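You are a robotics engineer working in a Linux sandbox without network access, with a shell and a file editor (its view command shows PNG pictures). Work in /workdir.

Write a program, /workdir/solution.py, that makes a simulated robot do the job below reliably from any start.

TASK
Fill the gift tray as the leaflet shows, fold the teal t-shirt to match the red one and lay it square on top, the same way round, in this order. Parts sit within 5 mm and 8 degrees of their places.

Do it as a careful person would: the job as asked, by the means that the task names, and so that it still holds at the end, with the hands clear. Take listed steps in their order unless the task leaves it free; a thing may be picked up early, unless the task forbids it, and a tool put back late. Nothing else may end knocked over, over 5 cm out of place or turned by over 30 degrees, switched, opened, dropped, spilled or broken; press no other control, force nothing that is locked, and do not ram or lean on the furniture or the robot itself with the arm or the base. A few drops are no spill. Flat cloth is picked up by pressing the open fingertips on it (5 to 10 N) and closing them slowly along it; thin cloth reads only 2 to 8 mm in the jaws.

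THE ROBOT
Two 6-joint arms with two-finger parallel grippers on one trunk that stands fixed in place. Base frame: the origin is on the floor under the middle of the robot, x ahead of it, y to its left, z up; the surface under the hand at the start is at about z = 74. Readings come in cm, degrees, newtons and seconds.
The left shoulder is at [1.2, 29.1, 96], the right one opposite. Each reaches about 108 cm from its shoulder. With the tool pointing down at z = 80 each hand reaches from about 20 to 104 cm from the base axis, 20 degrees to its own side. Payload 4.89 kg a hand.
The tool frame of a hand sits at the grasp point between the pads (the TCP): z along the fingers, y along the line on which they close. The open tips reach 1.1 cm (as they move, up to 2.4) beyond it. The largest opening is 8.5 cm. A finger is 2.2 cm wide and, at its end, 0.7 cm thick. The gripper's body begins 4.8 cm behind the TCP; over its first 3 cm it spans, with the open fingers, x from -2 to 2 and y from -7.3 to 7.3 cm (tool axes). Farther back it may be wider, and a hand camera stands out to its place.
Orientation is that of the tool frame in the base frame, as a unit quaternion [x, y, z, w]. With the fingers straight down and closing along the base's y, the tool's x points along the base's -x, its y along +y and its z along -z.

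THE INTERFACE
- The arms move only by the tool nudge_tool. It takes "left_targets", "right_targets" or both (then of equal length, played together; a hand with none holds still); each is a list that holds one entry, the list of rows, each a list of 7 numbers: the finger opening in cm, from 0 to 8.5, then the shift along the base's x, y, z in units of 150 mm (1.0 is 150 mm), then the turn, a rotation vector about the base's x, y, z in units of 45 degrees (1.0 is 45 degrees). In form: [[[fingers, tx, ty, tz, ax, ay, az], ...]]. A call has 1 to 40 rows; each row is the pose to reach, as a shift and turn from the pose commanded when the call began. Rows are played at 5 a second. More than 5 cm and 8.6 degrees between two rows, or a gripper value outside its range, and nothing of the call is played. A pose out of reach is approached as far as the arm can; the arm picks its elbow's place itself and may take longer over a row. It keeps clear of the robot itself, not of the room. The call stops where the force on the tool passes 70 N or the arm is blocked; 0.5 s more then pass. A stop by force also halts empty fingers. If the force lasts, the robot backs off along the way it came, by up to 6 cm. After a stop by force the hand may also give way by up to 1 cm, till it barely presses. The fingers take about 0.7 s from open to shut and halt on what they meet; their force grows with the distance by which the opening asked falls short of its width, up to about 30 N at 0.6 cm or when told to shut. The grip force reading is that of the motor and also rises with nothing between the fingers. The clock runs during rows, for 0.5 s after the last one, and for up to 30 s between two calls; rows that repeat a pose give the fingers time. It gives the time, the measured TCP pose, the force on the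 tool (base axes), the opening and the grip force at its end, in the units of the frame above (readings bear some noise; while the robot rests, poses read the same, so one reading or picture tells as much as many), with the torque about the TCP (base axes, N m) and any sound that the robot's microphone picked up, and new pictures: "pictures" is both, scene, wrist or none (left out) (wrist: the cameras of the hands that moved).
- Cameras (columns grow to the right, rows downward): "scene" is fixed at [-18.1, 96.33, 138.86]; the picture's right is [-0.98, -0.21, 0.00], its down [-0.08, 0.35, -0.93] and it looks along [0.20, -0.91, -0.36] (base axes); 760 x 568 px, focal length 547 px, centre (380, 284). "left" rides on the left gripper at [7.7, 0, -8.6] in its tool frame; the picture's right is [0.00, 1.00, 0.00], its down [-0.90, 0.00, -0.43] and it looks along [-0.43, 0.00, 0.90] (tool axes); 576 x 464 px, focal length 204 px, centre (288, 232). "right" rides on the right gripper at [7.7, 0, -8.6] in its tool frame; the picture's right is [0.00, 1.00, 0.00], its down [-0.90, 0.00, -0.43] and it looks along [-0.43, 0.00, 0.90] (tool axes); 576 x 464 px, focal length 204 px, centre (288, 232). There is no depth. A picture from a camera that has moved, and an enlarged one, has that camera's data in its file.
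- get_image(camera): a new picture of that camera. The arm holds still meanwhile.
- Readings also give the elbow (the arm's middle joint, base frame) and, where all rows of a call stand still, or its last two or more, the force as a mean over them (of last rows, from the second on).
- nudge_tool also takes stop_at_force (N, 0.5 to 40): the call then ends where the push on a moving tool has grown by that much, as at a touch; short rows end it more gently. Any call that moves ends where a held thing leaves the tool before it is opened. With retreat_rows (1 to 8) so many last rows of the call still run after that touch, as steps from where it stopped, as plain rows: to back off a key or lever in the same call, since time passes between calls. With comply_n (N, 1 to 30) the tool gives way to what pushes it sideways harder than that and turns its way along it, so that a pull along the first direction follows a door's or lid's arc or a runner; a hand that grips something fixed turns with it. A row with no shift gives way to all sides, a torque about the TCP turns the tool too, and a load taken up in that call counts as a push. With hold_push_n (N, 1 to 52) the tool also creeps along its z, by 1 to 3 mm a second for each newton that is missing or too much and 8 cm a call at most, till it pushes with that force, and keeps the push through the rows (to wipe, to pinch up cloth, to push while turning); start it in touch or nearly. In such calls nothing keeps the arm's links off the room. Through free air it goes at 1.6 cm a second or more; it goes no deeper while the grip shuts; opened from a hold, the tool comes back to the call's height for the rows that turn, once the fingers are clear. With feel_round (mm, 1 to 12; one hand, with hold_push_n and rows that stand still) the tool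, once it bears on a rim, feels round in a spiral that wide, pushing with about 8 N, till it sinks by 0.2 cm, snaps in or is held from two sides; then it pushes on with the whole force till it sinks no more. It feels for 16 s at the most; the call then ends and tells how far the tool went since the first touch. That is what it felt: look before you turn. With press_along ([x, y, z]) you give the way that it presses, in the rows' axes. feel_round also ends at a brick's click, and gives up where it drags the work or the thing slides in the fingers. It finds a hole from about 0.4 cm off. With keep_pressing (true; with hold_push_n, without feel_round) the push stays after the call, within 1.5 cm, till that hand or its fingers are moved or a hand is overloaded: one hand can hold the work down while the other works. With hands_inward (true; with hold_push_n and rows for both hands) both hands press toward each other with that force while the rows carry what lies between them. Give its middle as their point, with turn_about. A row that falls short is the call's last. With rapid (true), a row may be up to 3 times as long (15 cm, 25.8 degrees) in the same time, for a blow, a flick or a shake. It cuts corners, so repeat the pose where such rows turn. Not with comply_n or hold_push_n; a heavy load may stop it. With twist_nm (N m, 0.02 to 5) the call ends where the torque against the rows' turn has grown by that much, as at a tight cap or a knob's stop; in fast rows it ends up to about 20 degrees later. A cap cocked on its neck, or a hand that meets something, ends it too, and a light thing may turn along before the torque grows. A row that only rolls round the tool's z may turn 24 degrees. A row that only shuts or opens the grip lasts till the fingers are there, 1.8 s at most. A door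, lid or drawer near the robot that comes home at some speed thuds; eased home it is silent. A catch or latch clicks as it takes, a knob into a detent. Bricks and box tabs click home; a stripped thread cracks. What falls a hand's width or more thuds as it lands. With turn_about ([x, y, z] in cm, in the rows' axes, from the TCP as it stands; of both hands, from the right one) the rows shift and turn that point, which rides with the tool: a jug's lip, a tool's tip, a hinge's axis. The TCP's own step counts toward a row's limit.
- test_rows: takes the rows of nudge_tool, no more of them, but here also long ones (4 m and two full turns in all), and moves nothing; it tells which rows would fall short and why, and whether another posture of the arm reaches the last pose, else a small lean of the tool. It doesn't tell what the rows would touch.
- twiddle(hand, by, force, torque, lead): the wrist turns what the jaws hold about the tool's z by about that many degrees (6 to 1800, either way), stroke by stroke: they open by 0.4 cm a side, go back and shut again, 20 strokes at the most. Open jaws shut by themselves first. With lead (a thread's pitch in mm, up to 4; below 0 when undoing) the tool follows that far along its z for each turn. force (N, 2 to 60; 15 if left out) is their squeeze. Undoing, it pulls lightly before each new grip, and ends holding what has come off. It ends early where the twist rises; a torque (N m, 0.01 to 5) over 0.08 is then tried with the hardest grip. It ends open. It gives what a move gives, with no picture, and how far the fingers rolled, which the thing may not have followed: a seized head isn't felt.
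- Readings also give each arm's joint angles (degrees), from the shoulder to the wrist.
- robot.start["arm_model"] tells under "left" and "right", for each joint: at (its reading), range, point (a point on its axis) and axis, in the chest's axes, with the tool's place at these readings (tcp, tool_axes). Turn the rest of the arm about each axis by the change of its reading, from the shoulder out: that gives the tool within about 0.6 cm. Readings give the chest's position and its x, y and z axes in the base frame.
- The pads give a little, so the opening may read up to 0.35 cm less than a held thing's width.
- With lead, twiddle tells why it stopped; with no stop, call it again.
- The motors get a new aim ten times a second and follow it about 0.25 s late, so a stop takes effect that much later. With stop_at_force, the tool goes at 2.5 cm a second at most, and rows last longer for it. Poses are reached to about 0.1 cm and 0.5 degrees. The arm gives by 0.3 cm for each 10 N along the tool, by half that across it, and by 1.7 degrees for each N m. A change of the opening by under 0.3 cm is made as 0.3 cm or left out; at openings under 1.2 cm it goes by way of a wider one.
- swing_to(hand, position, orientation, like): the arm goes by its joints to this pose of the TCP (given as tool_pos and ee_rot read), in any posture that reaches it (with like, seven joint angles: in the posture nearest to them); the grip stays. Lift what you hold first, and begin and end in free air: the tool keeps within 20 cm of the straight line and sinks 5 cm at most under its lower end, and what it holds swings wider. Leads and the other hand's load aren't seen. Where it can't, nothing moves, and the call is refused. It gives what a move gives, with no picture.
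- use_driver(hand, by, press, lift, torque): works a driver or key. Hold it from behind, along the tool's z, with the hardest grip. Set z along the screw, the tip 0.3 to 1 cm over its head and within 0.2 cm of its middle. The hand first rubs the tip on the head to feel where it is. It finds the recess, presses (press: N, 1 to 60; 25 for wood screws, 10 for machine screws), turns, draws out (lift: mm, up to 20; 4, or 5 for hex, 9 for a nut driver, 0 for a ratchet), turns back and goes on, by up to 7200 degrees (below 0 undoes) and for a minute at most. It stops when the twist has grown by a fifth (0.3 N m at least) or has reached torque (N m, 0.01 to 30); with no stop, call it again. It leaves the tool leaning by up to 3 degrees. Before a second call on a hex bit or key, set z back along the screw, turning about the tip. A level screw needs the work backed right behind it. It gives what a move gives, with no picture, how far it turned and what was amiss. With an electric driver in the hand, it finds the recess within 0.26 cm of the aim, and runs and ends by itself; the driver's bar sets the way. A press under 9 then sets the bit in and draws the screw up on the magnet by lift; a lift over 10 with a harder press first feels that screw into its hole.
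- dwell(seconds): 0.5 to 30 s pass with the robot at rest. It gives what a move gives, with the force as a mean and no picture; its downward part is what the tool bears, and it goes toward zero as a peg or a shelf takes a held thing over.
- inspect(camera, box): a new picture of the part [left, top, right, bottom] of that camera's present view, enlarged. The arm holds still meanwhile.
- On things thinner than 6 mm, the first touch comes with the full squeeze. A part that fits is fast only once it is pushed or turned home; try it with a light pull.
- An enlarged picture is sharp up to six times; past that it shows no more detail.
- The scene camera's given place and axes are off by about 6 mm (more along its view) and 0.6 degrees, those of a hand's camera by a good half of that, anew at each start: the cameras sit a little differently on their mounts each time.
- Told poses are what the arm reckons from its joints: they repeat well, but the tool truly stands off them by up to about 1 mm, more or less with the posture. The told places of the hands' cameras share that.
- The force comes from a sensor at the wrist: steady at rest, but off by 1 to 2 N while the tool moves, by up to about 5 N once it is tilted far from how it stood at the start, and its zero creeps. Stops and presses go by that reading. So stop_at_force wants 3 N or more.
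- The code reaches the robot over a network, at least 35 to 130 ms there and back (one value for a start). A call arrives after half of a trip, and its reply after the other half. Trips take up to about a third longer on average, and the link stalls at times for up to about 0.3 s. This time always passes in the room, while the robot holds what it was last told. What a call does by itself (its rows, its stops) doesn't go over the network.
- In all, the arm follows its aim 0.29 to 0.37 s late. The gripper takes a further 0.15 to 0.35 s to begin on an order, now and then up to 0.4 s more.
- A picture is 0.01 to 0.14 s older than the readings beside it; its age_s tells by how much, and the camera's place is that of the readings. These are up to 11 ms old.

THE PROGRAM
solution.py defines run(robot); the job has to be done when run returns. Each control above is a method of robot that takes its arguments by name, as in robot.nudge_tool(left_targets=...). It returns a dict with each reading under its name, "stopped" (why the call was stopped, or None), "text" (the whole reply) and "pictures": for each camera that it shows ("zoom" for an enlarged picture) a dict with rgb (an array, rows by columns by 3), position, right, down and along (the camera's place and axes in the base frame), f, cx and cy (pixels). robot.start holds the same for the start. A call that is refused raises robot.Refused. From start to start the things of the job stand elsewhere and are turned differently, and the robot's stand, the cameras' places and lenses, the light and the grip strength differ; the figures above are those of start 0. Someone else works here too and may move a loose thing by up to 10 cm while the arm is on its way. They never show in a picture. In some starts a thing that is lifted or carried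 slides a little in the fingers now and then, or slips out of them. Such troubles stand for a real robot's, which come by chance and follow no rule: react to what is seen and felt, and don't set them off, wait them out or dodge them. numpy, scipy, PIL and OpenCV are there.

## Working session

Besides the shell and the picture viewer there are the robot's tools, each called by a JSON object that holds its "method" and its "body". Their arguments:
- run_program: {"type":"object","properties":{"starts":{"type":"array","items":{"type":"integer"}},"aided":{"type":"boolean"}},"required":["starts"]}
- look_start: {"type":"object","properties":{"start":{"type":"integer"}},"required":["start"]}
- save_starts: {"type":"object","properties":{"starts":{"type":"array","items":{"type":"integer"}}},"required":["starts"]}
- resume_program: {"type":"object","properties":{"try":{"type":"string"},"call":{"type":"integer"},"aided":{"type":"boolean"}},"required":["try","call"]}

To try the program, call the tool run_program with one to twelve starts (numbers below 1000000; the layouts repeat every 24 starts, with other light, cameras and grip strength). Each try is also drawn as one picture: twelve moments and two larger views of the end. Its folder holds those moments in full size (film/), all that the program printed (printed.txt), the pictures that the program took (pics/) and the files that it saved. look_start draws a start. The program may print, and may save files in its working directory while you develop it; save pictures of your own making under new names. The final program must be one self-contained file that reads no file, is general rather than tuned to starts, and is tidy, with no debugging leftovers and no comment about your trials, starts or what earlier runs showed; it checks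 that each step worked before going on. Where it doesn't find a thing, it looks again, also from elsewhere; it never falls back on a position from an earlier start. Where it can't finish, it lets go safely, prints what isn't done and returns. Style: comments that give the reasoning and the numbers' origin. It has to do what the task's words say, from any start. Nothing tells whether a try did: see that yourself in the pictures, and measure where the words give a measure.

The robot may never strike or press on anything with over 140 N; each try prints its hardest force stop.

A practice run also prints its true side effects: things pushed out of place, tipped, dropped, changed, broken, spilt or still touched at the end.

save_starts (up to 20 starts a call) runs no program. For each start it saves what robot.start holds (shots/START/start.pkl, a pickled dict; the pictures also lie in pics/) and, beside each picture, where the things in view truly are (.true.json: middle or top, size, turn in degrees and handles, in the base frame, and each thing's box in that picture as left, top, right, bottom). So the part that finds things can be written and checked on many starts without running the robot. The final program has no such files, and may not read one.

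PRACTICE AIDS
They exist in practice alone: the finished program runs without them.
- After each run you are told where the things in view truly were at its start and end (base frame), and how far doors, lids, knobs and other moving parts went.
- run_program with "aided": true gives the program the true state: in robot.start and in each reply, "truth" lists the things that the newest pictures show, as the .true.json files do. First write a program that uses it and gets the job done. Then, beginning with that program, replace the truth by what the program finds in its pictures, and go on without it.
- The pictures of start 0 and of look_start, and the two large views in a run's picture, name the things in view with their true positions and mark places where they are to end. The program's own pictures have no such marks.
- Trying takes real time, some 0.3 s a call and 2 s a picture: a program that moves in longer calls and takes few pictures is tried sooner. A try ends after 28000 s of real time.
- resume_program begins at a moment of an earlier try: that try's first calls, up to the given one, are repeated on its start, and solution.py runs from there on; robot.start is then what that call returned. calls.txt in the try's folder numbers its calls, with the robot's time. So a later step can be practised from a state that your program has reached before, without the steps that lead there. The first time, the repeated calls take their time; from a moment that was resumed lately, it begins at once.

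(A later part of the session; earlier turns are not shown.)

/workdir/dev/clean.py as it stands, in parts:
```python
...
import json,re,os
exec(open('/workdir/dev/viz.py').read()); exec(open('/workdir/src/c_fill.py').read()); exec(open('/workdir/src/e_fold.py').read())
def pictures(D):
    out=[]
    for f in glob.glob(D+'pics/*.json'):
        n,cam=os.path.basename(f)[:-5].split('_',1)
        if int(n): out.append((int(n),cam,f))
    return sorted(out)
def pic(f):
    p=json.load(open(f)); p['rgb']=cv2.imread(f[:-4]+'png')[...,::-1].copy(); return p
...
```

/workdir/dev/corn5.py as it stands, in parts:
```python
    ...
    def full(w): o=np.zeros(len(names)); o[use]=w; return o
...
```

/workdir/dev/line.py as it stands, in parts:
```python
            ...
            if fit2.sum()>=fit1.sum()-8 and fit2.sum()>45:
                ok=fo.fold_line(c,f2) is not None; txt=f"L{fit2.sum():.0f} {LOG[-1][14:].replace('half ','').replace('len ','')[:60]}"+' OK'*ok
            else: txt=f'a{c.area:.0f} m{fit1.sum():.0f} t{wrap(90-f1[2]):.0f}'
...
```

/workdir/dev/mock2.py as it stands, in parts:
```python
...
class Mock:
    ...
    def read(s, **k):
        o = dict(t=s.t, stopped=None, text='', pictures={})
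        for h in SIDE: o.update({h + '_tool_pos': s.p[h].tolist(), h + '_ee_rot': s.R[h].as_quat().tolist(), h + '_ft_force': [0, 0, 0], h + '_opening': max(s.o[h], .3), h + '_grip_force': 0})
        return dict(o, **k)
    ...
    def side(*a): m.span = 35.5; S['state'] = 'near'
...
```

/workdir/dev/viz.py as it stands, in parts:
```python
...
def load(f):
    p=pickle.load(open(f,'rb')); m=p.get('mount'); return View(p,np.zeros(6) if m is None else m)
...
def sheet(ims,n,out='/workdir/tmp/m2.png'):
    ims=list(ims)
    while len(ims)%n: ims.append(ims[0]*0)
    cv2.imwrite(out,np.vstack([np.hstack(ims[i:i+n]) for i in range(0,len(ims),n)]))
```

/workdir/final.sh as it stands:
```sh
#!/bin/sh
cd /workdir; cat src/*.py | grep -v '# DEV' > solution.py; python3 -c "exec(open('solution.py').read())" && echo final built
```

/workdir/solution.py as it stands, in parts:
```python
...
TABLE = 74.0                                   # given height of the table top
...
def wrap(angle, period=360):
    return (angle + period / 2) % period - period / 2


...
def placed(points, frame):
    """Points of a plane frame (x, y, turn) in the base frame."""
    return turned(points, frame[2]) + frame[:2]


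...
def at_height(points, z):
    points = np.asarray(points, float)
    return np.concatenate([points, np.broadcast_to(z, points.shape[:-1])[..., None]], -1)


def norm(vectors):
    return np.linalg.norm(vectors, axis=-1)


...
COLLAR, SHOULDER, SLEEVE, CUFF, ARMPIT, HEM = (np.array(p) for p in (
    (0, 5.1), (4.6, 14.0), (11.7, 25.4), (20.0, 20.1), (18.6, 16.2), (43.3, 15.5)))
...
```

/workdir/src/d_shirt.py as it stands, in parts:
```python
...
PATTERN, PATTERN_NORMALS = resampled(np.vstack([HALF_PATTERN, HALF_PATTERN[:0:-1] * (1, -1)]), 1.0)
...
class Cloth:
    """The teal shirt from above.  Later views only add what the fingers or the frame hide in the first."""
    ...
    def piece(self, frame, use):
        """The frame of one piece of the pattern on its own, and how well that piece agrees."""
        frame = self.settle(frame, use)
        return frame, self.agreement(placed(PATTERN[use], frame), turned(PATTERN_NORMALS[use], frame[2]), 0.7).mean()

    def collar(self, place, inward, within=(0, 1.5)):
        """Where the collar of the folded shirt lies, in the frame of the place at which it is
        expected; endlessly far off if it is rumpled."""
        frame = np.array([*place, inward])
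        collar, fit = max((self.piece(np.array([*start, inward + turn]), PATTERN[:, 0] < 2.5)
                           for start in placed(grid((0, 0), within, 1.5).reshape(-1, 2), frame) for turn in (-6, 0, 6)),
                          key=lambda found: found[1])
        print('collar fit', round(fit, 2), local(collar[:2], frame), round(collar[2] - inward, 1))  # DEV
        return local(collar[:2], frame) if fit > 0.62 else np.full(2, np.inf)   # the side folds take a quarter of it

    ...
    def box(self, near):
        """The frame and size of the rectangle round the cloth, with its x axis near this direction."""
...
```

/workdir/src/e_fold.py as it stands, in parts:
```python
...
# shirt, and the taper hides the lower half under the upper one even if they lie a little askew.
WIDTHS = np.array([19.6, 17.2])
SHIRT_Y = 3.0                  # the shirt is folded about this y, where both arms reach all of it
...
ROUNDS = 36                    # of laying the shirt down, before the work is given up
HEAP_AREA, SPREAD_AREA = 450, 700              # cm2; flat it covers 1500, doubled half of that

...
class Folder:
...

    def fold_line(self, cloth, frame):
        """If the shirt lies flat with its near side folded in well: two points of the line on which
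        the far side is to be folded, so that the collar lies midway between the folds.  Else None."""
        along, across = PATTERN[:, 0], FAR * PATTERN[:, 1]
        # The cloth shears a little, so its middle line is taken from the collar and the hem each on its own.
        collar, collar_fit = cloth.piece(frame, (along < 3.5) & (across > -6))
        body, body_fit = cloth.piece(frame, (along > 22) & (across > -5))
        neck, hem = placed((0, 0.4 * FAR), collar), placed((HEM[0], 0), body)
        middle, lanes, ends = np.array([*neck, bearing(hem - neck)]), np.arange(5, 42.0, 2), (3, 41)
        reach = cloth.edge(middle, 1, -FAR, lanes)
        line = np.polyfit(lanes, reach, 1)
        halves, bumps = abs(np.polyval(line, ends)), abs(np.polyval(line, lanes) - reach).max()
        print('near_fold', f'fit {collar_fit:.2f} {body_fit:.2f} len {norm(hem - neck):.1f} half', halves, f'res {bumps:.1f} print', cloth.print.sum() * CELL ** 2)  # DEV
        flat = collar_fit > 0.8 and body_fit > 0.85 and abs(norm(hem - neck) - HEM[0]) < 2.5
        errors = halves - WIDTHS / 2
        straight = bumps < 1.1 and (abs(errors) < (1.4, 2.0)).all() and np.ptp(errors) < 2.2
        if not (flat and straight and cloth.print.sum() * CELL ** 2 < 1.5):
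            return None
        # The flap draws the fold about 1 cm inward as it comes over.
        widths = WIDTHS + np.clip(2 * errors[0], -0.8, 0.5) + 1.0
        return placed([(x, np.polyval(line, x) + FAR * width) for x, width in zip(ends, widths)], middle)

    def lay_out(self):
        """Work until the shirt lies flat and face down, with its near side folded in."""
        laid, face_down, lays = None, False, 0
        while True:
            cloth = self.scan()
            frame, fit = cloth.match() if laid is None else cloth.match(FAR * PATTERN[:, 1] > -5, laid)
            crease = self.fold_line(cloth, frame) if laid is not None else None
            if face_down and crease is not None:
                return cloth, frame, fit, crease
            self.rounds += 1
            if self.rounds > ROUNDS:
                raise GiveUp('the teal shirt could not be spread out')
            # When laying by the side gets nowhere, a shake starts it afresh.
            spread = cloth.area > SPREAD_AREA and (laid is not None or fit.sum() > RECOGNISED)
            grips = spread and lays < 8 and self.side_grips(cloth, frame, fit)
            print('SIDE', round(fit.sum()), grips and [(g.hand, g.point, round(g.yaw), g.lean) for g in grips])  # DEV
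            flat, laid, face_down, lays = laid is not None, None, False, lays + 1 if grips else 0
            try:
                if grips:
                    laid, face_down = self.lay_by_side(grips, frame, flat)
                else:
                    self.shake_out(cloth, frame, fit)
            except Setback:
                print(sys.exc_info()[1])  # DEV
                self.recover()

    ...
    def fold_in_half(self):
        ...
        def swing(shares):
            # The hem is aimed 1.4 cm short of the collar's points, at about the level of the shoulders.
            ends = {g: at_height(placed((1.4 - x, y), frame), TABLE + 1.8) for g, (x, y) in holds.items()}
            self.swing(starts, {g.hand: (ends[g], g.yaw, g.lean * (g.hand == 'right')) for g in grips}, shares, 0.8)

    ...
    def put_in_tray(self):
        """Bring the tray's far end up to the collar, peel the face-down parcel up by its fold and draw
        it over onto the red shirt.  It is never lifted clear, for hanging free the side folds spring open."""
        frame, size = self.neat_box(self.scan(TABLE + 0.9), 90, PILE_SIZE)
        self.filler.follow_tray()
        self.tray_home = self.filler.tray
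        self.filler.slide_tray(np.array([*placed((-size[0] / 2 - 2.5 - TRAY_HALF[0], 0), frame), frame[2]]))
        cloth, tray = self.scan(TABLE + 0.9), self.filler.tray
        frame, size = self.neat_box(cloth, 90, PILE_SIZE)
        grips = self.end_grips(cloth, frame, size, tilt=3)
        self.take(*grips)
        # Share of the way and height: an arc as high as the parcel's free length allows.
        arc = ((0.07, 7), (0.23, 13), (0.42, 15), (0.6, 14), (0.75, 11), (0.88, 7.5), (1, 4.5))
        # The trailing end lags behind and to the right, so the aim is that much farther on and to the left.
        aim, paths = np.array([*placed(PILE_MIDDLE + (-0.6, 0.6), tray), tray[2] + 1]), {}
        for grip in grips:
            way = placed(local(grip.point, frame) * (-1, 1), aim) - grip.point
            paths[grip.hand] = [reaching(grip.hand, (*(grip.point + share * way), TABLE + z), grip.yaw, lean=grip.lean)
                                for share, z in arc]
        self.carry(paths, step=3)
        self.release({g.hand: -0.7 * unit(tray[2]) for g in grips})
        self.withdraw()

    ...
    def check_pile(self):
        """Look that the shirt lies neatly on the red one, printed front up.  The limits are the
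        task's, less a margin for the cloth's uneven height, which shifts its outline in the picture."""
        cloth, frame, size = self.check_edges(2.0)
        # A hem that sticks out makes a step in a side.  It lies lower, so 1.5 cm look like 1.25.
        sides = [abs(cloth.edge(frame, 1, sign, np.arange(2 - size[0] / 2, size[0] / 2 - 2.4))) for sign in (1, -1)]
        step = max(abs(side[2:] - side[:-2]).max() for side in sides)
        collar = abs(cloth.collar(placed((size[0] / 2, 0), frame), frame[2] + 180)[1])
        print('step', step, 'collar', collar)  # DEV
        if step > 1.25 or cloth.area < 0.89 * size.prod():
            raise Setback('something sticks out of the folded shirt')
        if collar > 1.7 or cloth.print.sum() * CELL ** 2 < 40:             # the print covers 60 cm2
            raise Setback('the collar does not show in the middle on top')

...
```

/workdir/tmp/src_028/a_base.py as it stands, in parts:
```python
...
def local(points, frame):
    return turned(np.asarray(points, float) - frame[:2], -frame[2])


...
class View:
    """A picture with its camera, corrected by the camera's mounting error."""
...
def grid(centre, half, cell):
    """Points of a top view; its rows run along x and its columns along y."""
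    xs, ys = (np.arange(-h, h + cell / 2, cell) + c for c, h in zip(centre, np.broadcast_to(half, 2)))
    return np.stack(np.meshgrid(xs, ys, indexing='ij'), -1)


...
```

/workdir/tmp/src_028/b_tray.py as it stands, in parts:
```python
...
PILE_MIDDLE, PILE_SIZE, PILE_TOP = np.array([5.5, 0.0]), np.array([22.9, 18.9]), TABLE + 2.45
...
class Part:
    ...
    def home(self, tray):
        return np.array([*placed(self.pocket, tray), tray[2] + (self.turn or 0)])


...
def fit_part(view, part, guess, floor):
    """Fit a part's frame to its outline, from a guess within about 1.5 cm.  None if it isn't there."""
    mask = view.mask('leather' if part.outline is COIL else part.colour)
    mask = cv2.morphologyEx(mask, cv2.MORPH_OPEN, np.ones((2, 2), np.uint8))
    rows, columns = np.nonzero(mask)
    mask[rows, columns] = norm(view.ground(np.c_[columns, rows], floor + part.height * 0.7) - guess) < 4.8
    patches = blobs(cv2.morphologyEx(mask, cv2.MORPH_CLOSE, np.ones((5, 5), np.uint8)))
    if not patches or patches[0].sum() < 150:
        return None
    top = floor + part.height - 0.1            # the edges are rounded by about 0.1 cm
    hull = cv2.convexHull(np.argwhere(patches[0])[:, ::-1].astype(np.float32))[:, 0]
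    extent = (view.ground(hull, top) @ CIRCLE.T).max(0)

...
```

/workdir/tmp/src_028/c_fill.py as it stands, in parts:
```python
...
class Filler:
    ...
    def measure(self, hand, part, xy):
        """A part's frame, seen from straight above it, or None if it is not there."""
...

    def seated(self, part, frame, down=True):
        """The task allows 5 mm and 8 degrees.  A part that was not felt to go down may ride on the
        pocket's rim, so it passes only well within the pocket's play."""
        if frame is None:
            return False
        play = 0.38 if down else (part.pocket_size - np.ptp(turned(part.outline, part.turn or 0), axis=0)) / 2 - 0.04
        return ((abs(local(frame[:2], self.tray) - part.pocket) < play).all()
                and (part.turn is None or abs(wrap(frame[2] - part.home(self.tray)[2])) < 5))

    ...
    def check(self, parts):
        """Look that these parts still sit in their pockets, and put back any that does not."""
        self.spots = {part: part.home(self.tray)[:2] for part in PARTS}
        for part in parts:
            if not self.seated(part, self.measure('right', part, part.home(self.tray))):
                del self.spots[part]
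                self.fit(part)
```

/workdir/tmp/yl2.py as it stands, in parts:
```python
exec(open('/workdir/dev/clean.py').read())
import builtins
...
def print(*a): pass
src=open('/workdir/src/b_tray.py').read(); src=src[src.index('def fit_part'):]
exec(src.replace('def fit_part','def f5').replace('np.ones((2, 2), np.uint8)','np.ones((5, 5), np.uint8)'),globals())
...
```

View /workdir/tmp/m2.png

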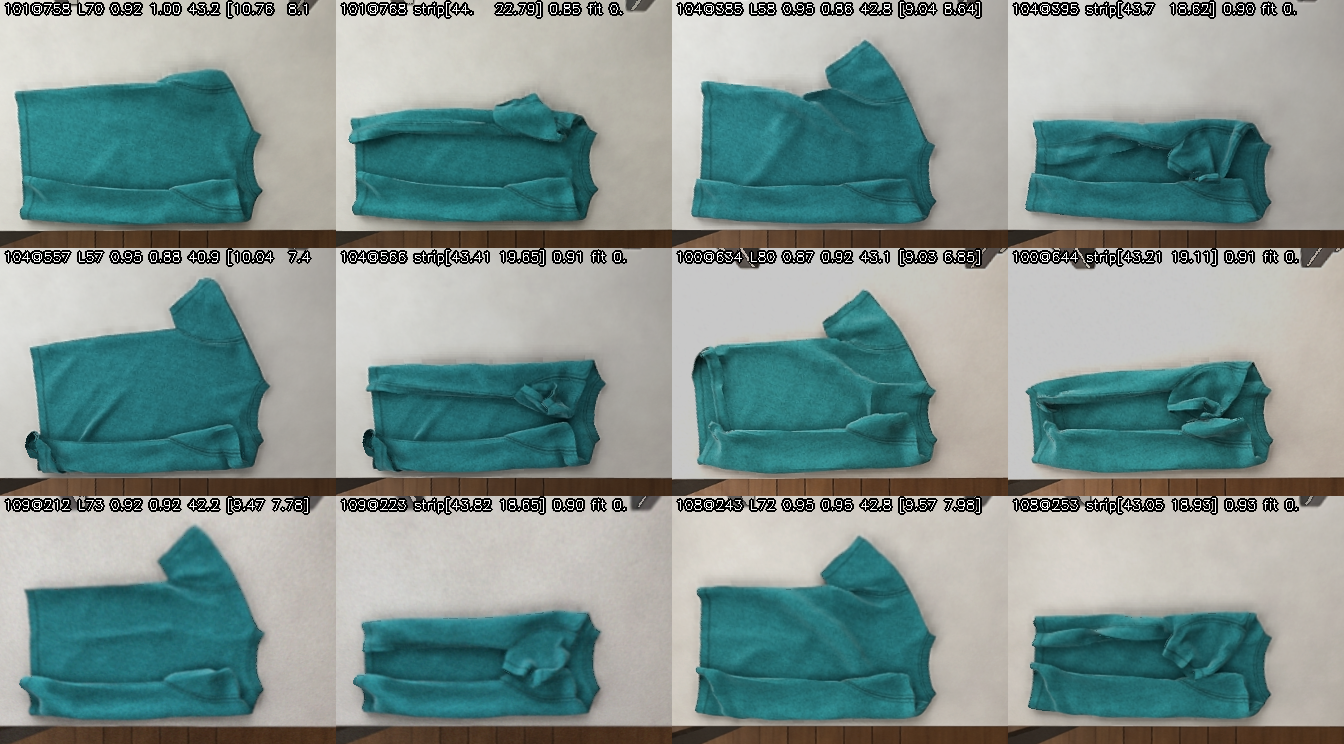

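```bash
cd /workdir; python3 - <<'EOF'
def sub(f,a,b):
    s=open(f).read(); assert s.count(a)==1,(f,a,s.count(a)); open(f,'w').write(s.replace(a,b))
B,C,E='src/b_tray.py','src/c_fill.py','src/e_fold.py'
sub(B,"""    mask = cv2.morphologyEx(mask, cv2.MORPH_OPEN, np.ones((2, 2), np.uint8))
    rows""","""    # A bright part tints the wall of its pocket; such a line is under 1 mm, or 5 pixels, wide.
    mask = cv2.morphologyEx(mask, cv2.MORPH_OPEN, np.ones((5, 5), np.uint8))
    rows""")
sub(C,"def seated(self, part, frame, down=True):","def seated(self, part, frame, down=True, slack=1.0):")
sub(C,"""- part.pocket) < play).all()
                and (part.turn is None or abs(wrap(frame[2] - part.home(self.tray)[2])) < 5))""","""- part.pocket) < play * slack).all()
                and (part.turn is None or abs(wrap(frame[2] - part.home(self.tray)[2])) < 5 * slack))""")
sub(C,'''        """Look that these parts still sit in their pockets, and put back any that does not."""''','''        """Look that these parts still sit in their pockets, and put back any that does not.
        One that has only slid within its pocket is still inside the task's limits."""''')
sub(C,"self.measure('right', part, part.home(self.tray))):\n                del","self.measure('right', part, part.home(self.tray)), slack=1.25):\n                del")
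sub(E,"WIDTHS = np.array([19.6, 17.2])","WIDTHS = np.array([19.2, 16.8])")
sub(E,"HEAP_AREA, SPREAD_AREA = 450, 700              # cm2; flat it covers 1500, doubled half of that","HEAP_AREA, SPREAD_AREA = 450, 820              # cm2; flat it covers 1500, doubled along a diagonal about 900")
sub(E,"def fold_line(self, cloth, frame):","def fold_line(self, cloth, frame, lays):")
sub(E,"""        flat = collar_fit > 0.8 and body_fit > 0.85 and abs(norm(hem - neck) - HEM[0]) < 2.5
""","""        # A hem that is turned up like a cuff outlasts the laying.  It ends up underneath, so at last it may pass.
        flat = collar_fit > 0.8 and body_fit > (0.85 if lays < 4 else 0.75) and abs(norm(hem - neck) - HEM[0]) < 2.5
""")
sub(E,"self.fold_line(cloth, frame) if laid","self.fold_line(cloth, frame, lays) if laid")
sub(E,"np.clip(2 * errors[0], -0.8, 0.5)","np.clip(2 * errors[0], -0.6, 0.3)")
sub(E,"""            # The hem is aimed 1.4 cm short of the collar's points, at about the level of the shoulders.
            ends = {g: at_height(placed((1.4 - x, y), frame), TABLE + 1.8)""","""            # The hem is aimed 1.4 cm short of the collar's points, at about the level of the shoulders,
            # and 0.4 cm towards the robot, because it comes to lie that much to the far side.
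            ends = {g: at_height(placed((1.4 - x, y + 0.4), frame), TABLE + 1.8)""")
sub(E,"PILE_MIDDLE + (-0.6, 0.6), tray), tray[2] + 1])","PILE_MIDDLE + (-0.6, 0.25), tray), tray[2] + 0.5])")
sub(E,"cloth.area < 0.89 * size.prod()","cloth.area < 0.88 * size.prod()")
EOF
sed -i 's/fo.fold_line(c,f2)/fo.fold_line(c,f2,0)/' dev/line.py
./final.sh; diff tmp/final_028.py solution.py; awk 'length>130' solution.py | wc -l; python3 -m pyflakes solution.py 2>&1 | head
```

```text
final built
491c491,492
<     mask = cv2.morphologyEx(mask, cv2.MORPH_OPEN, np.ones((2, 2), np.uint8))
---
>     # A bright part tints the wall of its pocket; such a line is under 1 mm, or 5 pixels, wide.
>     mask = cv2.morphologyEx(mask, cv2.MORPH_OPEN, np.ones((5, 5), np.uint8))
736c737
<     def seated(self, part, frame, down=True):
---
>     def seated(self, part, frame, down=True, slack=1.0):
742,743c743,744
<         return ((abs(local(frame[:2], self.tray) - part.pocket) < play).all()
<                 and (part.turn is None or abs(wrap(frame[2] - part.home(self.tray)[2])) < 5))
---
>         return ((abs(local(frame[:2], self.tray) - part.pocket) < play * slack).all()
>                 and (part.turn is None or abs(wrap(frame[2] - part.home(self.tray)[2])) < 5 * slack))
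775c776,777
<         """Look that these parts still sit in their pockets, and put back any that does not."""
---
>         """Look that these parts still sit in their pockets, and put back any that does not.
>         One that has only slid within its pocket is still inside the task's limits."""
778c780
<             if not self.seated(part, self.measure('right', part, part.home(self.tray))):
---
>             if not self.seated(part, self.measure('right', part, part.home(self.tray)), slack=1.25):
970c972
< WIDTHS = np.array([19.6, 17.2])
---
> WIDTHS = np.array([19.2, 16.8])
976c978
< HEAP_AREA, SPREAD_AREA = 450, 700              # cm2; flat it covers 1500, doubled half of that
---
> HEAP_AREA, SPREAD_AREA = 450, 820              # cm2; flat it covers 1500, doubled along a diagonal about 900
1312c1314
<     def fold_line(self, cloth, frame):
---
>     def fold_line(self, cloth, frame, lays):
1324c1326,1327
<         flat = collar_fit > 0.8 and body_fit > 0.85 and abs(norm(hem - neck) - HEM[0]) < 2.5
---
>         # A hem that is turned up like a cuff outlasts the laying.  It ends up underneath, so at last it may pass.
>         flat = collar_fit > 0.8 and body_fit > (0.85 if lays < 4 else 0.75) and abs(norm(hem - neck) - HEM[0]) < 2.5
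1330c1333
<         widths = WIDTHS + np.clip(2 * errors[0], -0.8, 0.5) + 1.0
---
>         widths = WIDTHS + np.clip(2 * errors[0], -0.6, 0.3) + 1.0
1339c1342
<             crease = self.fold_line(cloth, frame) if laid is not None else None
---
>             crease = self.fold_line(cloth, frame, lays) if laid is not None else None
1419,1420c1422,1424
<             # The hem is aimed 1.4 cm short of the collar's points, at about the level of the shoulders.
<             ends = {g: at_height(placed((1.4 - x, y), frame), TABLE + 1.8) for g, (x, y) in holds.items()}
---
>             # The hem is aimed 1.4 cm short of the collar's points, at about the level of the shoulders,
>             # and 0.4 cm towards the robot, because it comes to lie that much to the far side.
>             ends = {g: at_height(placed((1.4 - x, y + 0.4), frame), TABLE + 1.8) for g, (x, y) in holds.items()}
1445c1449
<         aim, paths = np.array([*placed(PILE_MIDDLE + (-0.6, 0.6), tray), tray[2] + 1]), {}
---
>         aim, paths = np.array([*placed(PILE_MIDDLE + (-0.6, 0.25), tray), tray[2] + 0.5]), {}
1476c1480
<         if step > 1.25 or cloth.area < 0.89 * size.prod():
---
>         if step > 1.25 or cloth.area < 0.88 * size.prod():
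0
python3.13: No module named pyflakes
```

```bash
cd /workdir; cat > tmp/cf.py <<'EOF'
exec(open('/workdir/dev/viz.py').read())
import builtins
def print(*a): pass
np.set_printoptions(precision=2)
def col(self,place,inward,lim,within=(0,1.5)):
    frame=np.array([*place,inward])
    c,fit=max((self.piece(np.array([*start,inward+turn]),PATTERN[:,0]<lim) for start in placed(grid((0,0),within,1.5).reshape(-1,2),frame) for turn in (-6,0,6)),key=lambda f:f[1])
    return f'{fit:.2f} {local(c[:2],frame)[1]:5.2f}'
builtins.print([int((PATTERN[:,0]<l).sum()) for l in (2.5,2.0,1.8)])
K=pickle.load(open('/workdir/tmp/piles_028.pkl','rb'))
for s,n,home,why,im,tr,p in K:
    if home: continue
    t,m,edge,keep=pickle.load(open(f'/workdir/tmp/line_{s}.pkl','rb'))
    k=[k for k in keep if k[0]<n and k[1].startswith('strip')][-1]
    c=Cloth([View(q,q['mount']) for q in k[2]],TABLE+.6); fr,size=c.box(90)
    a=[col(c,placed((-size[0]/2,0),fr),fr[2],l) for l in (2.5,2.0)]
    c=Cloth([View(p,p['mount'])],PILE_TOP+2); fr,sz=c.box(tr[2])
    builtins.print(s,n,f'{size[1]:.1f}',a,f'{sz[1]:.1f}',[col(c,placed((sz[0]/2,0),fr),fr[2]+180,l) for l in (2.5,2.0)])
EOF
python3 tmp/cf.py; grep -h "collar fit" runs/02[45]_start*/log.txt | awk '{print $3}' | sort -n | tr '\n' ' '
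```

```text
[22, 19, 19]
100 499 19.7 ['0.95 -0.16', '1.00 -0.17'] 20.5 ['0.77  0.35', '0.80  0.30']
100 692 19.1 ['0.87  0.73', '0.91  0.77'] 20.4 ['0.90 -0.97', '0.99 -0.99']
101 425 19.3 ['0.86 -0.52', '0.94 -0.50'] 20.5 ['0.87 -0.33', '0.90 -0.55']
101 615 19.7 ['0.95  0.13', '0.97  0.11'] 21.4 ['0.84 -0.28', '0.92 -0.43']
102 354 19.4 ['0.79  0.23', '0.84 -0.15'] 20.3 ['0.69 -1.10', '0.77 -0.74']
103 496 18.8 ['0.72 -0.73', '0.88 -0.14'] 19.3 ['0.84 -0.01', '0.92 -0.01']
104 443 18.6 ['0.73  0.74', '0.81 -0.20'] 19.6 ['0.69 -0.52', '0.80 -0.74']
104 614 19.6 ['0.95 -0.01', '1.00 -0.04'] 20.4 ['0.84 -0.59', '0.93 -0.60']
105 305 19.7 ['0.96  0.48', '0.97  0.68'] 20.1 ['0.91 -0.38', '0.98 -0.47']
106 362 19.7 ['0.89  0.53', '0.93  0.47'] 20.3 ['0.92 -0.01', '0.96  0.03']
107 469 20.0 ['0.96  0.57', '1.00  0.60'] 21.3 ['0.86 -0.39', '0.97 -0.40']
107 670 19.2 ['0.80  0.37', '0.84  0.69'] 19.8 ['0.79  0.86', '0.83  0.82']
108 303 18.9 ['0.85  0.41', '0.92  0.14'] 19.9 ['0.87 -0.57', '0.93 -0.59']
108 508 20.0 ['0.97 -0.17', '0.99 -0.13'] 21.2 ['0.83 -0.18', '0.87  0.02']
108 753 19.3 ['0.87  0.43', '0.95  0.46'] 19.5 ['0.82 -0.55', '0.87 -0.60']
109 273 18.7 ['0.87 -0.29', '0.99 -0.19'] 19.5 ['0.91  0.31', '0.96  0.27']
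110 337 20.2 ['0.97 -0.23', '1.00 -0.24'] 20.5 ['0.95  0.16', '0.97 -0.20']
111 392 18.8 ['0.84  0.58', '0.91  0.16'] 19.4 ['0.74  0.10', '0.83 -0.13']
0.66 0.68 0.69 0.72 0.74 0.75 0.75 0.75 0.76 0.77 0.78 0.78 0.8 0.8 0.81 0.82 0.82 0.82 0.82 0.82 0.83 0.83 0.83 0.84 0.84 0.85 0.85 0.85 0.85 0.85 0.86 0.86 0.86 0.87 0.87 0.87 0.88 0.88 0.88 0.88 0.88 0.88 0.89 0.89 0.89 0.89 0.89 0.89 0.9 0.9 0.9 0.91 0.91 0.91 0.92 0.92 0.92 0.92 0.92 0.92 0.92 0.93 0.94 0.94 0.94 0.94 0.94 0.94 0.94 0.94 0.94 0.95 0.95 0.95 0.95 0.95 0.95 0.96 0.97 0.97 1.0 
```

```bash
cd /workdir; python3 - <<'EOF'
def sub(f,a,b):
    s=open(f).read(); assert s.count(a)==1,(f,a,s.count(a)); open(f,'w').write(s.replace(a,b))
D='src/d_shirt.py'
sub(D,"PATTERN[:, 0] < 2.5)","PATTERN[:, 0] < 2)")
sub(D,"if fit > 0.62 else np.full(2, np.inf)   # the side folds take a quarter of it","if fit > 0.66 else np.full(2, np.inf)   # the side folds take up to a quarter")
EOF
./final.sh; cp solution.py tmp/final_029.py; rm -rf tmp/src_029; cp -r src tmp/src_029; sed -n 1,25p dev/mock2.py; timeout 500 python3 dev/mock2.py 0 2>&1 | tail -8; cmp solution.py tmp/final_029.py && echo unchanged
```

```text
final built
"""Dry run of the cloth code: rows are checked, pictures are drawn from scripted outlines."""
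import sys, pickle, glob, traceback
src = ''.join(open(f).read() for f in sorted(glob.glob('/workdir/src/*.py')))
exec(src); np.set_printoptions(precision=1, suppress=True, linewidth=200)
FULL = np.vstack([HALF_PATTERN, HALF_PATTERN[:0:-1] * (1, -1)])
def recorded(s, pat='*_end*_*.pkl'):
    V = [View(pickle.load(open(f, 'rb')), np.zeros(6)) for f in sorted(glob.glob(f'/workdir/runs/011_start{s}/' + pat))[::-1]]
    return Cloth(V).rim
class Mock:
    class Refused(Exception): pass
    def __init__(s):
        s.p = {h: PARK[h][:3].copy() for h in SIDE}; s.R = {h: rotation(PARK[h]) for h in SIDE}; s.o = {h: 8.5 for h in SIDE}; s.t = 0
        s.start = s.read(); s.scene = lambda who: []; s.span = 52
    def read(s, **k):
        o = dict(t=s.t, stopped=None, text='', pictures={})
        for h in SIDE: o.update({h + '_tool_pos': s.p[h].tolist(), h + '_ee_rot': s.R[h].as_quat().tolist(), h + '_ft_force': [0, 0, 0], h + '_opening': max(s.o[h], .3), h + '_grip_force': 0})
        return dict(o, **k)
    def spare(s, h, p, R):
        along = R.apply([0, 0, 1]); lean = unit(bearing(along)) * np.degrees(np.arccos(np.clip(-along[2], -1, 1)))
        yaw = bearing((leaning(lean).inv() * R).apply([-1, 0, 0]))
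        return spare_reach(h, pose(p, yaw, 0, lean)), wrap(yaw - outward(h, p))
    def test_rows(s, **k):
        for h in SIDE:
            for r in k.get(h + '_targets', [[]])[0]:
                if s.spare(h, s.p[h] + 15 * np.array(r[1:4]), Rotation.from_rotvec(np.array(r[4:]) * 45, degrees=True) * s.R[h])[0] < 0: return {'would fall short': 1}
collar fit 0.85 [-0.2  3. ] 1.4
half frame [70.4 17.9 92.1] collar [-0.1  0. ] drift [-0.2  3. ]
box [69.5  7.3 92.2] [22.2 18.7] 0.998
box [69.5  7.3 92.2] [22.2 18.7] 0.998
box [ 70.5 -20.   92.1] [19.7 16.7] 0.996
the fold is not neat
ENDED the fold is not neat
== state 0 59.7 t 345
unchanged
```

{"method": "run_program", "body": {"starts": [112,113,114,115,116,117,118,119,120,121,122,123]}}

```text
start 112: the program ran to its end; ended at 550 s after 333 calls; force stops 0; side effects: none; picture: runs/029_start112/film.png
truly, at the start (base frame, cm): gift bracelet middle [65.6, -36.0, 74.9], turned 95.0 degrees; coiled leather strap middle [86.1, -38.3, 75.1], turned -67.0 degrees; gift bracelet middle [78.0, -1.5, 74.9], turned -169.0 degrees; coin purse middle [74.7, -39.7, 74.9], turned 171.0 degrees; coin purse middle [72.2, -26.5, 74.9], turned 29.0 degrees; teal t-shirt middle [92.5, -19.9, 77.0], its own corners (two of the hem, then the upper outer ends) [[89.4, -17.9, 74.1], [91.7, -12.5, 74.2], [89.0, -15.7, 76.3], [95.9, -20.7, 74.1]], the middle of its top edge [97.3, -14.5, 74.3], 21% lying open; card gift tray middle [83.5, -58.0, 76.2], turned -90.0 degrees
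truly, at the end (base frame, cm): gift bracelet middle [72.2, -48.8, 78.5], turned 95.0 degrees; coiled leather strap middle [72.1, -57.4, 78.7], turned -91.0 degrees; gift bracelet middle [72.0, -66.2, 78.5], turned -179.0 degrees; coin purse middle [66.8, -52.8, 78.5], turned -91.0 degrees; coin purse middle [66.7, -62.1, 78.5], turned -91.0 degrees; teal t-shirt middle [87.4, -58.3, 77.7], its own corners (two of the hem, then the upper outer ends) [[94.9, -58.2, 77.2], [94.8, -64.1, 77.4], [88.9, -66.0, 77.4], [90.5, -57.0, 79.2]], the middle of its top edge [99.7, -59.3, 76.6], 30% lying open; card gift tray middle [83.3, -57.7, 76.2], turned -91.0 degrees; folded red t-shirt middle [88.7, -57.7, 75.4], turned -91.0 degrees

start 113: the program ran to its end; ended at 672 s after 405 calls; force stops 0; side effects: none; picture: runs/029_start113/film.png
truly, at the start (base frame, cm): gift bracelet middle [85.2, -37.2, 74.9], turned -139.0 degrees; coiled leather strap middle [65.7, -33.5, 75.1], turned -176.0 degrees; gift bracelet middle [72.8, -18.0, 74.9], turned -45.0 degrees; coin purse middle [75.0, -30.5, 74.9], turned 27.0 degrees; coin purse middle [69.0, -6.2, 74.9], turned -95.0 degrees; teal t-shirt middle [91.4, -22.8, 77.0], its own corners (two of the hem, then the upper outer ends) [[87.8, -22.5, 74.1], [87.4, -16.6, 74.2], [86.4, -20.7, 76.3], [94.8, -22.1, 74.1]], the middle of its top edge [93.3, -15.9, 74.3], 21% lying open
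truly, at the end (base frame, cm): gift bracelet middle [72.1, -48.7, 78.5], turned -138.0 degrees; coiled leather strap middle [72.2, -57.3, 78.7], turned -90.0 degrees; gift bracelet middle [72.0, -65.9, 78.5], turned -46.0 degrees; coin purse middle [66.7, -52.6, 78.5], turned -90.0 degrees; coin purse middle [66.6, -61.9, 78.5], turned -90.0 degrees; teal t-shirt middle [88.2, -57.2, 77.8], its own corners (two of the hem, then the upper outer ends) [[95.9, -55.1, 77.1], [94.7, -61.2, 78.5], [93.1, -57.0, 77.5], [93.2, -49.9, 78.3]], the middle of its top edge [100.0, -55.4, 76.5], 30% lying open; card gift tray middle [83.3, -57.5, 76.2], turned -90.0 degrees; folded red t-shirt middle [88.7, -57.4, 75.4], turned -91.0 degrees

start 114: the program ran to its end; ended at 640 s after 397 calls; force stops 0; side effects: none; picture: runs/029_start114/film.png
truly, at the start (base frame, cm): gift bracelet middle [72.8, -35.0, 74.9], turned -65.0 degrees; coiled leather strap middle [83.0, -28.3, 75.1], turned -163.0 degrees; gift bracelet middle [82.7, -5.3, 74.9], turned -43.0 degrees; coin purse middle [80.5, 4.6, 74.9], turned 156.0 degrees; coin purse middle [72.2, -24.6, 74.9], turned -98.0 degrees; teal t-shirt middle [96.7, -14.7, 77.0], its own corners (two of the hem, then the upper outer ends) [[93.1, -14.0, 74.1], [93.4, -8.1, 74.2], [91.9, -12.0, 76.3], [100.1, -14.4, 74.1]], the middle of its top edge [99.3, -8.0, 74.3], 21% lying open; card gift tray middle [88.5, -53.0, 76.2], turned -90.0 degrees
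truly, at the end (base frame, cm): gift bracelet middle [77.2, -43.9, 78.5], turned -136.0 degrees; coiled leather strap middle [77.2, -52.5, 78.7], turned -90.0 degrees; gift bracelet middle [77.0, -61.2, 78.5], turned -64.0 degrees; coin purse middle [71.7, -47.9, 78.5], turned -90.0 degrees; coin purse middle [71.6, -57.1, 78.5], turned -90.0 degrees; teal t-shirt middle [93.4, -52.4, 77.8], its own corners (two of the hem, then the upper outer ends) [[101.8, -52.5, 77.7], [101.4, -56.9, 77.3], [96.3, -53.3, 77.6], [98.7, -47.1, 78.4]], the middle of its top edge [104.7, -53.8, 76.6], 28% lying open; card gift tray middle [88.2, -52.8, 76.2], turned -91.0 degrees; folded red t-shirt middle [93.6, -52.8, 75.4], turned -91.0 degrees

start 115: the program ran to its end; ended at 551 s after 342 calls; force stops 0; side effects: none; picture: runs/029_start115/film.png
truly, at the start (base frame, cm): gift bracelet middle [68.9, -31.8, 74.9], turned -89.0 degrees; coiled leather strap middle [82.5, -33.1, 75.1], turned 115.0 degrees; gift bracelet middle [68.1, -16.7, 74.9], turned -108.0 degrees; coin purse middle [76.9, -25.5, 74.9], turned -176.0 degrees; coin purse middle [69.7, -6.0, 74.9], turned 5.0 degrees; teal t-shirt middle [88.1, -18.3, 77.0], its own corners (two of the hem, then the upper outer ends) [[84.6, -17.2, 74.2], [85.6, -11.4, 74.2], [83.7, -15.1, 76.3], [91.6, -18.3, 74.1]], the middle of its top edge [91.4, -12.0, 74.2], 21% lying open; card gift tray middle [83.5, -53.0, 76.2], turned -90.0 degrees
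truly, at the end (base frame, cm): gift bracelet middle [72.3, -43.9, 78.5], turned -101.0 degrees; coiled leather strap middle [72.2, -52.6, 78.7], turned -90.0 degrees; gift bracelet middle [72.0, -61.2, 78.5], turned -120.0 degrees; coin purse middle [66.8, -47.9, 78.5], turned -91.0 degrees; coin purse middle [66.6, -57.1, 78.5], turned -91.0 degrees; teal t-shirt middle [87.1, -53.0, 77.6], its own corners (two of the hem, then the upper outer ends) [[94.5, -48.9, 77.3], [94.3, -56.9, 77.3], [91.4, -50.3, 76.9], [92.1, -50.8, 78.8]], the middle of its top edge [99.4, -53.3, 76.6], 30% lying open; card gift tray middle [83.3, -52.8, 76.2], turned -91.0 degrees

start 116: the program ran to its end; ended at 474 s after 318 calls; force stops 0; side effects: none; picture: runs/029_start116/film.png
truly, at the start (base frame, cm): gift bracelet middle [73.3, -43.4, 74.9], turned -70.0 degrees; coiled leather strap middle [86.8, -41.5, 75.1], turned 116.0 degrees; gift bracelet middle [81.0, -32.6, 74.9], turned -73.0 degrees; coin purse middle [75.0, -17.1, 74.9], turned -71.0 degrees; coin purse middle [83.9, -2.4, 74.9], turned 76.0 degrees; teal t-shirt middle [95.1, -27.9, 77.0], its own corners (two of the hem, then the upper outer ends) [[91.7, -26.5, 74.1], [93.0, -20.8, 74.2], [90.9, -24.4, 76.3], [98.5, -28.1, 74.1]], the middle of its top edge [98.8, -21.7, 74.3], 21% lying open
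truly, at the end (base frame, cm): gift bracelet middle [77.3, -54.1, 78.5], turned -61.0 degrees; coiled leather strap middle [77.0, -63.0, 78.7], turned -92.0 degrees; gift bracelet middle [76.8, -71.3, 78.5], turned -63.0 degrees; coin purse middle [71.7, -57.9, 78.5], turned -90.0 degrees; coin purse middle [71.5, -67.1, 78.5], turned -91.0 degrees; teal t-shirt middle [92.4, -63.0, 77.7], its own corners (two of the hem, then the upper outer ends) [[101.3, -60.9, 77.2], [101.3, -67.8, 77.6], [92.9, -64.4, 77.7], [97.9, -56.3, 78.8]], the middle of its top edge [103.7, -64.7, 76.6], 28% lying open; card gift tray middle [88.2, -62.9, 76.2], turned -91.0 degrees

start 117: the program ran to its end; ended at 174 s after 145 calls; force stops 0; side effects: none; picture: runs/029_start117/film.png
truly, at the start (base frame, cm): gift bracelet middle [64.7, -38.5, 74.9], turned -90.0 degrees; coiled leather strap middle [85.6, -38.9, 75.1], turned 151.0 degrees; gift bracelet middle [68.2, -15.6, 74.9], turned 115.0 degrees; coin purse middle [71.3, -29.7, 74.9], turned 12.0 degrees; coin purse middle [74.5, -5.6, 74.9], turned 160.0 degrees; teal t-shirt middle [93.4, -18.5, 77.0], its own corners (two of the hem, then the upper outer ends) [[90.1, -17.0, 74.1], [91.6, -11.4, 74.2], [89.3, -14.9, 76.3], [96.8, -18.9, 74.1]], the middle of its top edge [97.4, -12.5, 74.3], 21% lying open; card gift tray middle [83.5, -58.0, 76.2], turned -90.0 degrees; folded red t-shirt middle [89.0, -57.9, 75.4], turned -90.0 degrees
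truly, at the end (base frame, cm): gift bracelet middle [72.4, -49.4, 78.5], turned -84.0 degrees; coiled leather strap middle [72.3, -58.1, 78.7], turned -89.0 degrees; gift bracelet middle [72.4, -66.7, 78.5], turned 105.0 degrees; coin purse middle [71.3, -29.7, 74.9], turned 12.0 degrees; coin purse middle [71.8, -35.7, 74.9], turned 79.0 degrees; teal t-shirt middle [93.4, -18.5, 77.0], its own corners (two of the hem, then the upper outer ends) [[90.1, -17.0, 74.1], [91.6, -11.4, 74.2], [89.3, -14.9, 76.3], [96.8, -18.9, 74.1]], the middle of its top edge [97.4, -12.5, 74.3], 21% lying open; card gift tray middle [83.5, -58.0, 76.2], turned -90.0 degrees; folded red t-shirt middle [89.0, -57.9, 75.4], turned -90.0 degrees
Not done: fill the tray; fold the teal shirt onto the red one; check the parts (the red purse is not in its pocket)

start 118: the program ran to its end; ended at 692 s after 411 calls; force stops 0; side effects: none; picture: runs/029_start118/film.png
truly, at the start (base frame, cm): gift bracelet middle [72.8, -27.8, 74.9], turned 69.0 degrees; coiled leather strap middle [86.7, -36.9, 75.1], turned 140.0 degrees; gift bracelet middle [74.7, -1.6, 74.9], turned -116.0 degrees; coin purse middle [77.3, -39.2, 74.9], turned -139.0 degrees; coin purse middle [68.1, -16.1, 74.9], turned 0.0 degrees; teal t-shirt middle [92.9, -25.7, 77.0], its own corners (two of the hem, then the upper outer ends) [[89.4, -24.5, 74.1], [90.2, -18.7, 74.2], [88.4, -22.5, 76.3], [96.3, -25.6, 74.1]], the middle of its top edge [96.1, -19.3, 74.3], 21% lying open; card gift tray middle [83.5, -58.0, 76.2], turned -90.0 degrees; folded red t-shirt middle [88.9, -57.9, 75.4], turned -90.0 degrees
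truly, at the end (base frame, cm): gift bracelet middle [72.2, -48.8, 78.5], turned 59.0 degrees; coiled leather strap middle [72.1, -57.4, 78.7], turned -91.0 degrees; gift bracelet middle [71.8, -66.1, 78.5], turned -136.0 degrees; coin purse middle [66.7, -52.8, 78.5], turned -92.0 degrees; coin purse middle [66.4, -62.0, 78.5], turned -91.0 degrees; teal t-shirt middle [88.1, -57.6, 77.7], its own corners (two of the hem, then the upper outer ends) [[96.1, -55.6, 77.1], [95.7, -65.6, 77.3], [89.9, -57.9, 77.0], [92.0, -54.3, 79.3]], the middle of its top edge [100.2, -57.1, 76.4], 30% lying open; card gift tray middle [83.1, -57.8, 76.2], turned -91.0 degrees; folded red t-shirt middle [88.6, -57.8, 75.4], turned -92.0 degrees

start 119: the program ran to its end; ended at 867 s after 498 calls; force stops 0; side effects: none; picture: runs/029_start119/film.png
truly, at the start (base frame, cm): gift bracelet middle [68.4, -29.9, 74.9], turned 6.0 degrees; coiled leather strap middle [91.1, -38.1, 75.1], turned 13.0 degrees; gift bracelet middle [82.6, -13.8, 74.9], turned -44.0 degrees; coin purse middle [76.7, -38.5, 74.9], turned -102.0 degrees; coin purse middle [72.6, -5.0, 74.9], turned -77.0 degrees; teal t-shirt middle [99.2, -17.5, 77.0], its own corners (two of the hem, then the upper outer ends) [[95.6, -17.4, 74.1], [94.9, -11.5, 74.2], [94.1, -15.6, 76.3], [102.5, -16.6, 74.1]], the middle of its top edge [100.7, -10.5, 74.3], 21% lying open; card gift tray middle [88.5, -58.0, 76.2], turned -90.0 degrees
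truly, at the end (base frame, cm): gift bracelet middle [77.2, -48.9, 78.5], turned -5.0 degrees; coiled leather strap middle [77.2, -57.4, 78.7], turned -90.0 degrees; gift bracelet middle [77.1, -66.1, 78.5], turned -55.0 degrees; coin purse middle [71.8, -52.9, 78.5], turned -90.0 degrees; coin purse middle [71.8, -62.1, 78.5], turned -91.0 degrees; teal t-shirt middle [94.0, -58.2, 77.8], its own corners (two of the hem, then the upper outer ends) [[101.5, -55.6, 77.1], [101.0, -66.6, 77.3], [94.1, -59.4, 76.9], [101.0, -50.5, 78.0]], the middle of its top edge [106.1, -60.0, 75.8], 28% lying open; card gift tray middle [88.3, -57.7, 76.2], turned -91.0 degrees

start 120: the program ran to its end; ended at 743 s after 445 calls; force stops 0; side effects: none; picture: runs/029_start120/film.png
truly, at the start (base frame, cm): gift bracelet middle [82.8, -37.7, 74.9], turned 4.0 degrees; coiled leather strap middle [73.6, -28.7, 75.1], turned -12.0 degrees; gift bracelet middle [65.6, -22.0, 74.9], turned 4.0 degrees; coin purse middle [66.9, -12.6, 74.9], turned 79.0 degrees; coin purse middle [66.8, 1.8, 74.9], turned -89.0 degrees; teal t-shirt middle [90.9, -16.9, 77.0], its own corners (two of the hem, then the upper outer ends) [[87.3, -17.2, 74.1], [85.7, -11.6, 74.2], [85.6, -15.7, 76.3], [94.0, -15.4, 74.1]], the middle of its top edge [91.3, -9.7, 74.3], 21% lying open; card gift tray middle [83.5, -58.0, 76.2], turned -90.0 degrees
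truly, at the end (base frame, cm): gift bracelet middle [72.2, -48.9, 78.5], turned 4.0 degrees; coiled leather strap middle [72.3, -57.6, 78.7], turned -90.0 degrees; gift bracelet middle [72.2, -66.2, 78.5], turned 4.0 degrees; coin purse middle [66.8, -52.9, 78.5], turned -90.0 degrees; coin purse middle [66.8, -62.2, 78.5], turned -90.0 degrees; teal t-shirt middle [87.8, -57.7, 77.8], its own corners (two of the hem, then the upper outer ends) [[97.0, -55.0, 76.9], [95.9, -61.3, 77.3], [91.7, -58.8, 77.0], [92.8, -50.5, 78.0]], the middle of its top edge [99.5, -57.1, 76.6], 28% lying open; card gift tray middle [83.4, -57.7, 76.2], turned -90.0 degrees; folded red t-shirt middle [88.8, -57.7, 75.4], turned -91.0 degrees

start 121: the program ran to its end; ended at 871 s after 528 calls; force stops 0; side effects: none; picture: runs/029_start121/film.png
truly, at the start (base frame, cm): gift bracelet middle [90.6, -32.5, 74.9], turned 25.0 degrees; coiled leather strap middle [81.7, -31.5, 75.1], turned 172.0 degrees; gift bracelet middle [72.8, -23.9, 74.9], turned -114.0 degrees; coin purse middle [73.2, -34.5, 74.9], turned -83.0 degrees; coin purse middle [78.4, -7.9, 74.9], turned 19.0 degrees; teal t-shirt middle [99.2, -12.5, 77.0], its own corners (two of the hem, then the upper outer ends) [[95.6, -11.9, 74.1], [95.6, -6.1, 74.2], [94.3, -10.0, 76.3], [102.6, -12.0, 74.1]], the middle of its top edge [101.5, -5.7, 74.3], 21% lying open
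truly, at the end (base frame, cm): gift bracelet middle [77.2, -43.5, 78.5], turned 14.0 degrees; coiled leather strap middle [77.0, -52.1, 78.7], turned -91.0 degrees; gift bracelet middle [76.9, -60.8, 78.5], turned -115.0 degrees; coin purse middle [71.7, -47.5, 78.5], turned -91.0 degrees; coin purse middle [71.6, -56.8, 78.5], turned -90.0 degrees; teal t-shirt middle [93.9, -52.5, 77.7], its own corners (two of the hem, then the upper outer ends) [[102.1, -50.8, 77.2], [101.2, -60.6, 77.1], [95.8, -51.3, 77.5], [100.3, -45.4, 78.9]], the middle of its top edge [106.0, -52.0, 76.1], 29% lying open; card gift tray middle [88.3, -52.5, 76.2], turned -91.0 degrees; folded red t-shirt middle [93.7, -52.5, 75.4], turned -91.0 degrees

start 122: the program ran to its end; ended at 613 s after 372 calls; force stops 0; side effects: none; picture: runs/029_start122/film.png
truly, at the start (base frame, cm): gift bracelet middle [74.1, -38.7, 74.9], turned -117.0 degrees; coiled leather strap middle [83.9, -35.2, 75.1], turned -152.0 degrees; gift bracelet middle [75.9, -18.5, 74.9], turned -95.0 degrees; coin purse middle [69.1, -9.2, 74.9], turned 160.0 degrees; coin purse middle [78.3, -10.3, 74.9], turned 98.0 degrees; teal t-shirt middle [96.0, -22.2, 77.0], its own corners (two of the hem, then the upper outer ends) [[92.4, -21.9, 74.1], [92.0, -16.0, 74.2], [91.0, -20.1, 76.3], [99.4, -21.4, 74.1]], the middle of its top edge [97.9, -15.3, 74.3], 21% lying open; card gift tray middle [88.5, -58.0, 76.2], turned -90.0 degrees
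truly, at the end (base frame, cm): gift bracelet middle [77.2, -49.0, 78.5], turned -119.0 degrees; coiled leather strap middle [77.2, -57.6, 78.7], turned -90.0 degrees; gift bracelet middle [77.0, -66.2, 78.5], turned -116.0 degrees; coin purse middle [71.8, -53.0, 78.5], turned -91.0 degrees; coin purse middle [71.5, -62.1, 78.5], turned -91.0 degrees; teal t-shirt middle [93.9, -57.8, 77.7], its own corners (two of the hem, then the upper outer ends) [[101.6, -55.0, 76.9], [101.1, -62.8, 77.2], [97.1, -55.6, 77.9], [100.1, -53.0, 78.7]], the middle of its top edge [106.2, -58.3, 76.1], 29% lying open; card gift tray middle [88.3, -57.9, 76.2], turned -91.0 degrees

start 123: the program ran to its end; ended at 730 s after 433 calls; force stops 0; side effects: none; picture: runs/029_start123/film.png
truly, at the start (base frame, cm): gift bracelet middle [94.2, -33.2, 74.9], turned 57.0 degrees; coiled leather strap middle [78.3, -33.8, 75.1], turned -122.0 degrees; gift bracelet middle [79.1, -20.8, 74.9], turned -15.0 degrees; coin purse middle [83.7, -7.5, 74.9], turned 80.0 degrees; coin purse middle [68.2, -20.7, 74.9], turned 111.0 degrees; teal t-shirt middle [97.4, -18.6, 77.0], its own corners (two of the hem, then the upper outer ends) [[94.3, -16.7, 74.1], [96.5, -11.3, 74.2], [93.8, -14.5, 76.3], [100.7, -19.4, 74.1]], the middle of its top edge [102.1, -13.2, 74.3], 21% lying open; card gift tray middle [88.5, -53.0, 76.2], turned -90.0 degrees; folded red t-shirt middle [94.0, -52.9, 75.4], turned -90.0 degrees
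truly, at the end (base frame, cm): gift bracelet middle [77.0, -43.9, 78.5], turned 45.0 degrees; coiled leather strap middle [76.9, -52.6, 78.7], turned -91.0 degrees; gift bracelet middle [76.7, -61.2, 78.5], turned -19.0 degrees; coin purse middle [71.5, -47.9, 78.5], turned -91.0 degrees; coin purse middle [71.4, -57.2, 78.5], turned -91.0 degrees; teal t-shirt middle [92.5, -53.2, 77.7], its own corners (two of the hem, then the upper outer ends) [[101.1, -49.9, 77.2], [101.3, -58.7, 77.1], [96.4, -51.6, 76.9], [98.3, -47.9, 78.9]], the middle of its top edge [103.9, -54.9, 76.6], 29% lying open; card gift tray middle [88.1, -52.8, 76.2], turned -91.0 degrees; folded red t-shirt middle [93.5, -52.8, 75.4], turned -92.0 degrees
```

```bash
cd /workdir; cat > tmp/v117.py <<'EOF'
exec(open('/workdir/dev/clean.py').read())
D='/workdir/runs/029_start117/'; P=pictures(D)
ims=[]
for n,c,f in P:
    if n>=80:
        p=pic(f); ims.append(cv2.putText(cv2.resize(p['rgb'][...,::-1],(225,181)),f'{n}{c[0]}',(3,16),0,.6,(255,255,255),2))
sheet(ims,6); print(len(ims))
EOF
python3 tmp/v117.py; tail -62 runs/029_start117/calls.txt | awk '{printf "%s:%s@%s ",$1,substr($4,1,3),$2}'
```

```text
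45
84:nud@106.8 85:nud@109.1 86:get@109.2 87:ins@109.2 88:nud@111.3 89:get@111.4 90:ins@111.5 91:nud@114.8 92:get@114.8 93:ins@114.9 94:nud@119.3 95:get@119.4 96:nud@121.7 97:nud@123.9 98:nud@127.7 99:nud@129.8 100:get@129.9 101:ins@129.9 102:nud@133.3 103:get@133.3 104:ins@133.4 105:nud@136.2 106:get@136.2 107:ins@136.2 108:nud@138.8 109:get@138.9 110:ins@138.9 111:nud@141.7 112:get@141.8 113:ins@141.8 114:nud@144.4 115:get@144.4 116:ins@144.5 117:nud@147.2 118:get@147.3 119:ins@147.3 120:nud@149.9 121:get@150.0 122:ins@150.0 123:nud@152.8 124:get@152.8 125:ins@152.9 126:nud@155.5 127:get@155.5 128:ins@155.8 129:nud@158.6 130:get@158.6 131:ins@158.7 132:nud@161.2 133:get@161.3 134:ins@161.3 135:nud@164.1 136:get@164.1 137:ins@164.2 138:nud@166.8 139:get@166.8 140:ins@166.9 141:nud@169.6 142:get@169.7 143:ins@169.8 144:nud@171.3 145:nud@173.8 
```

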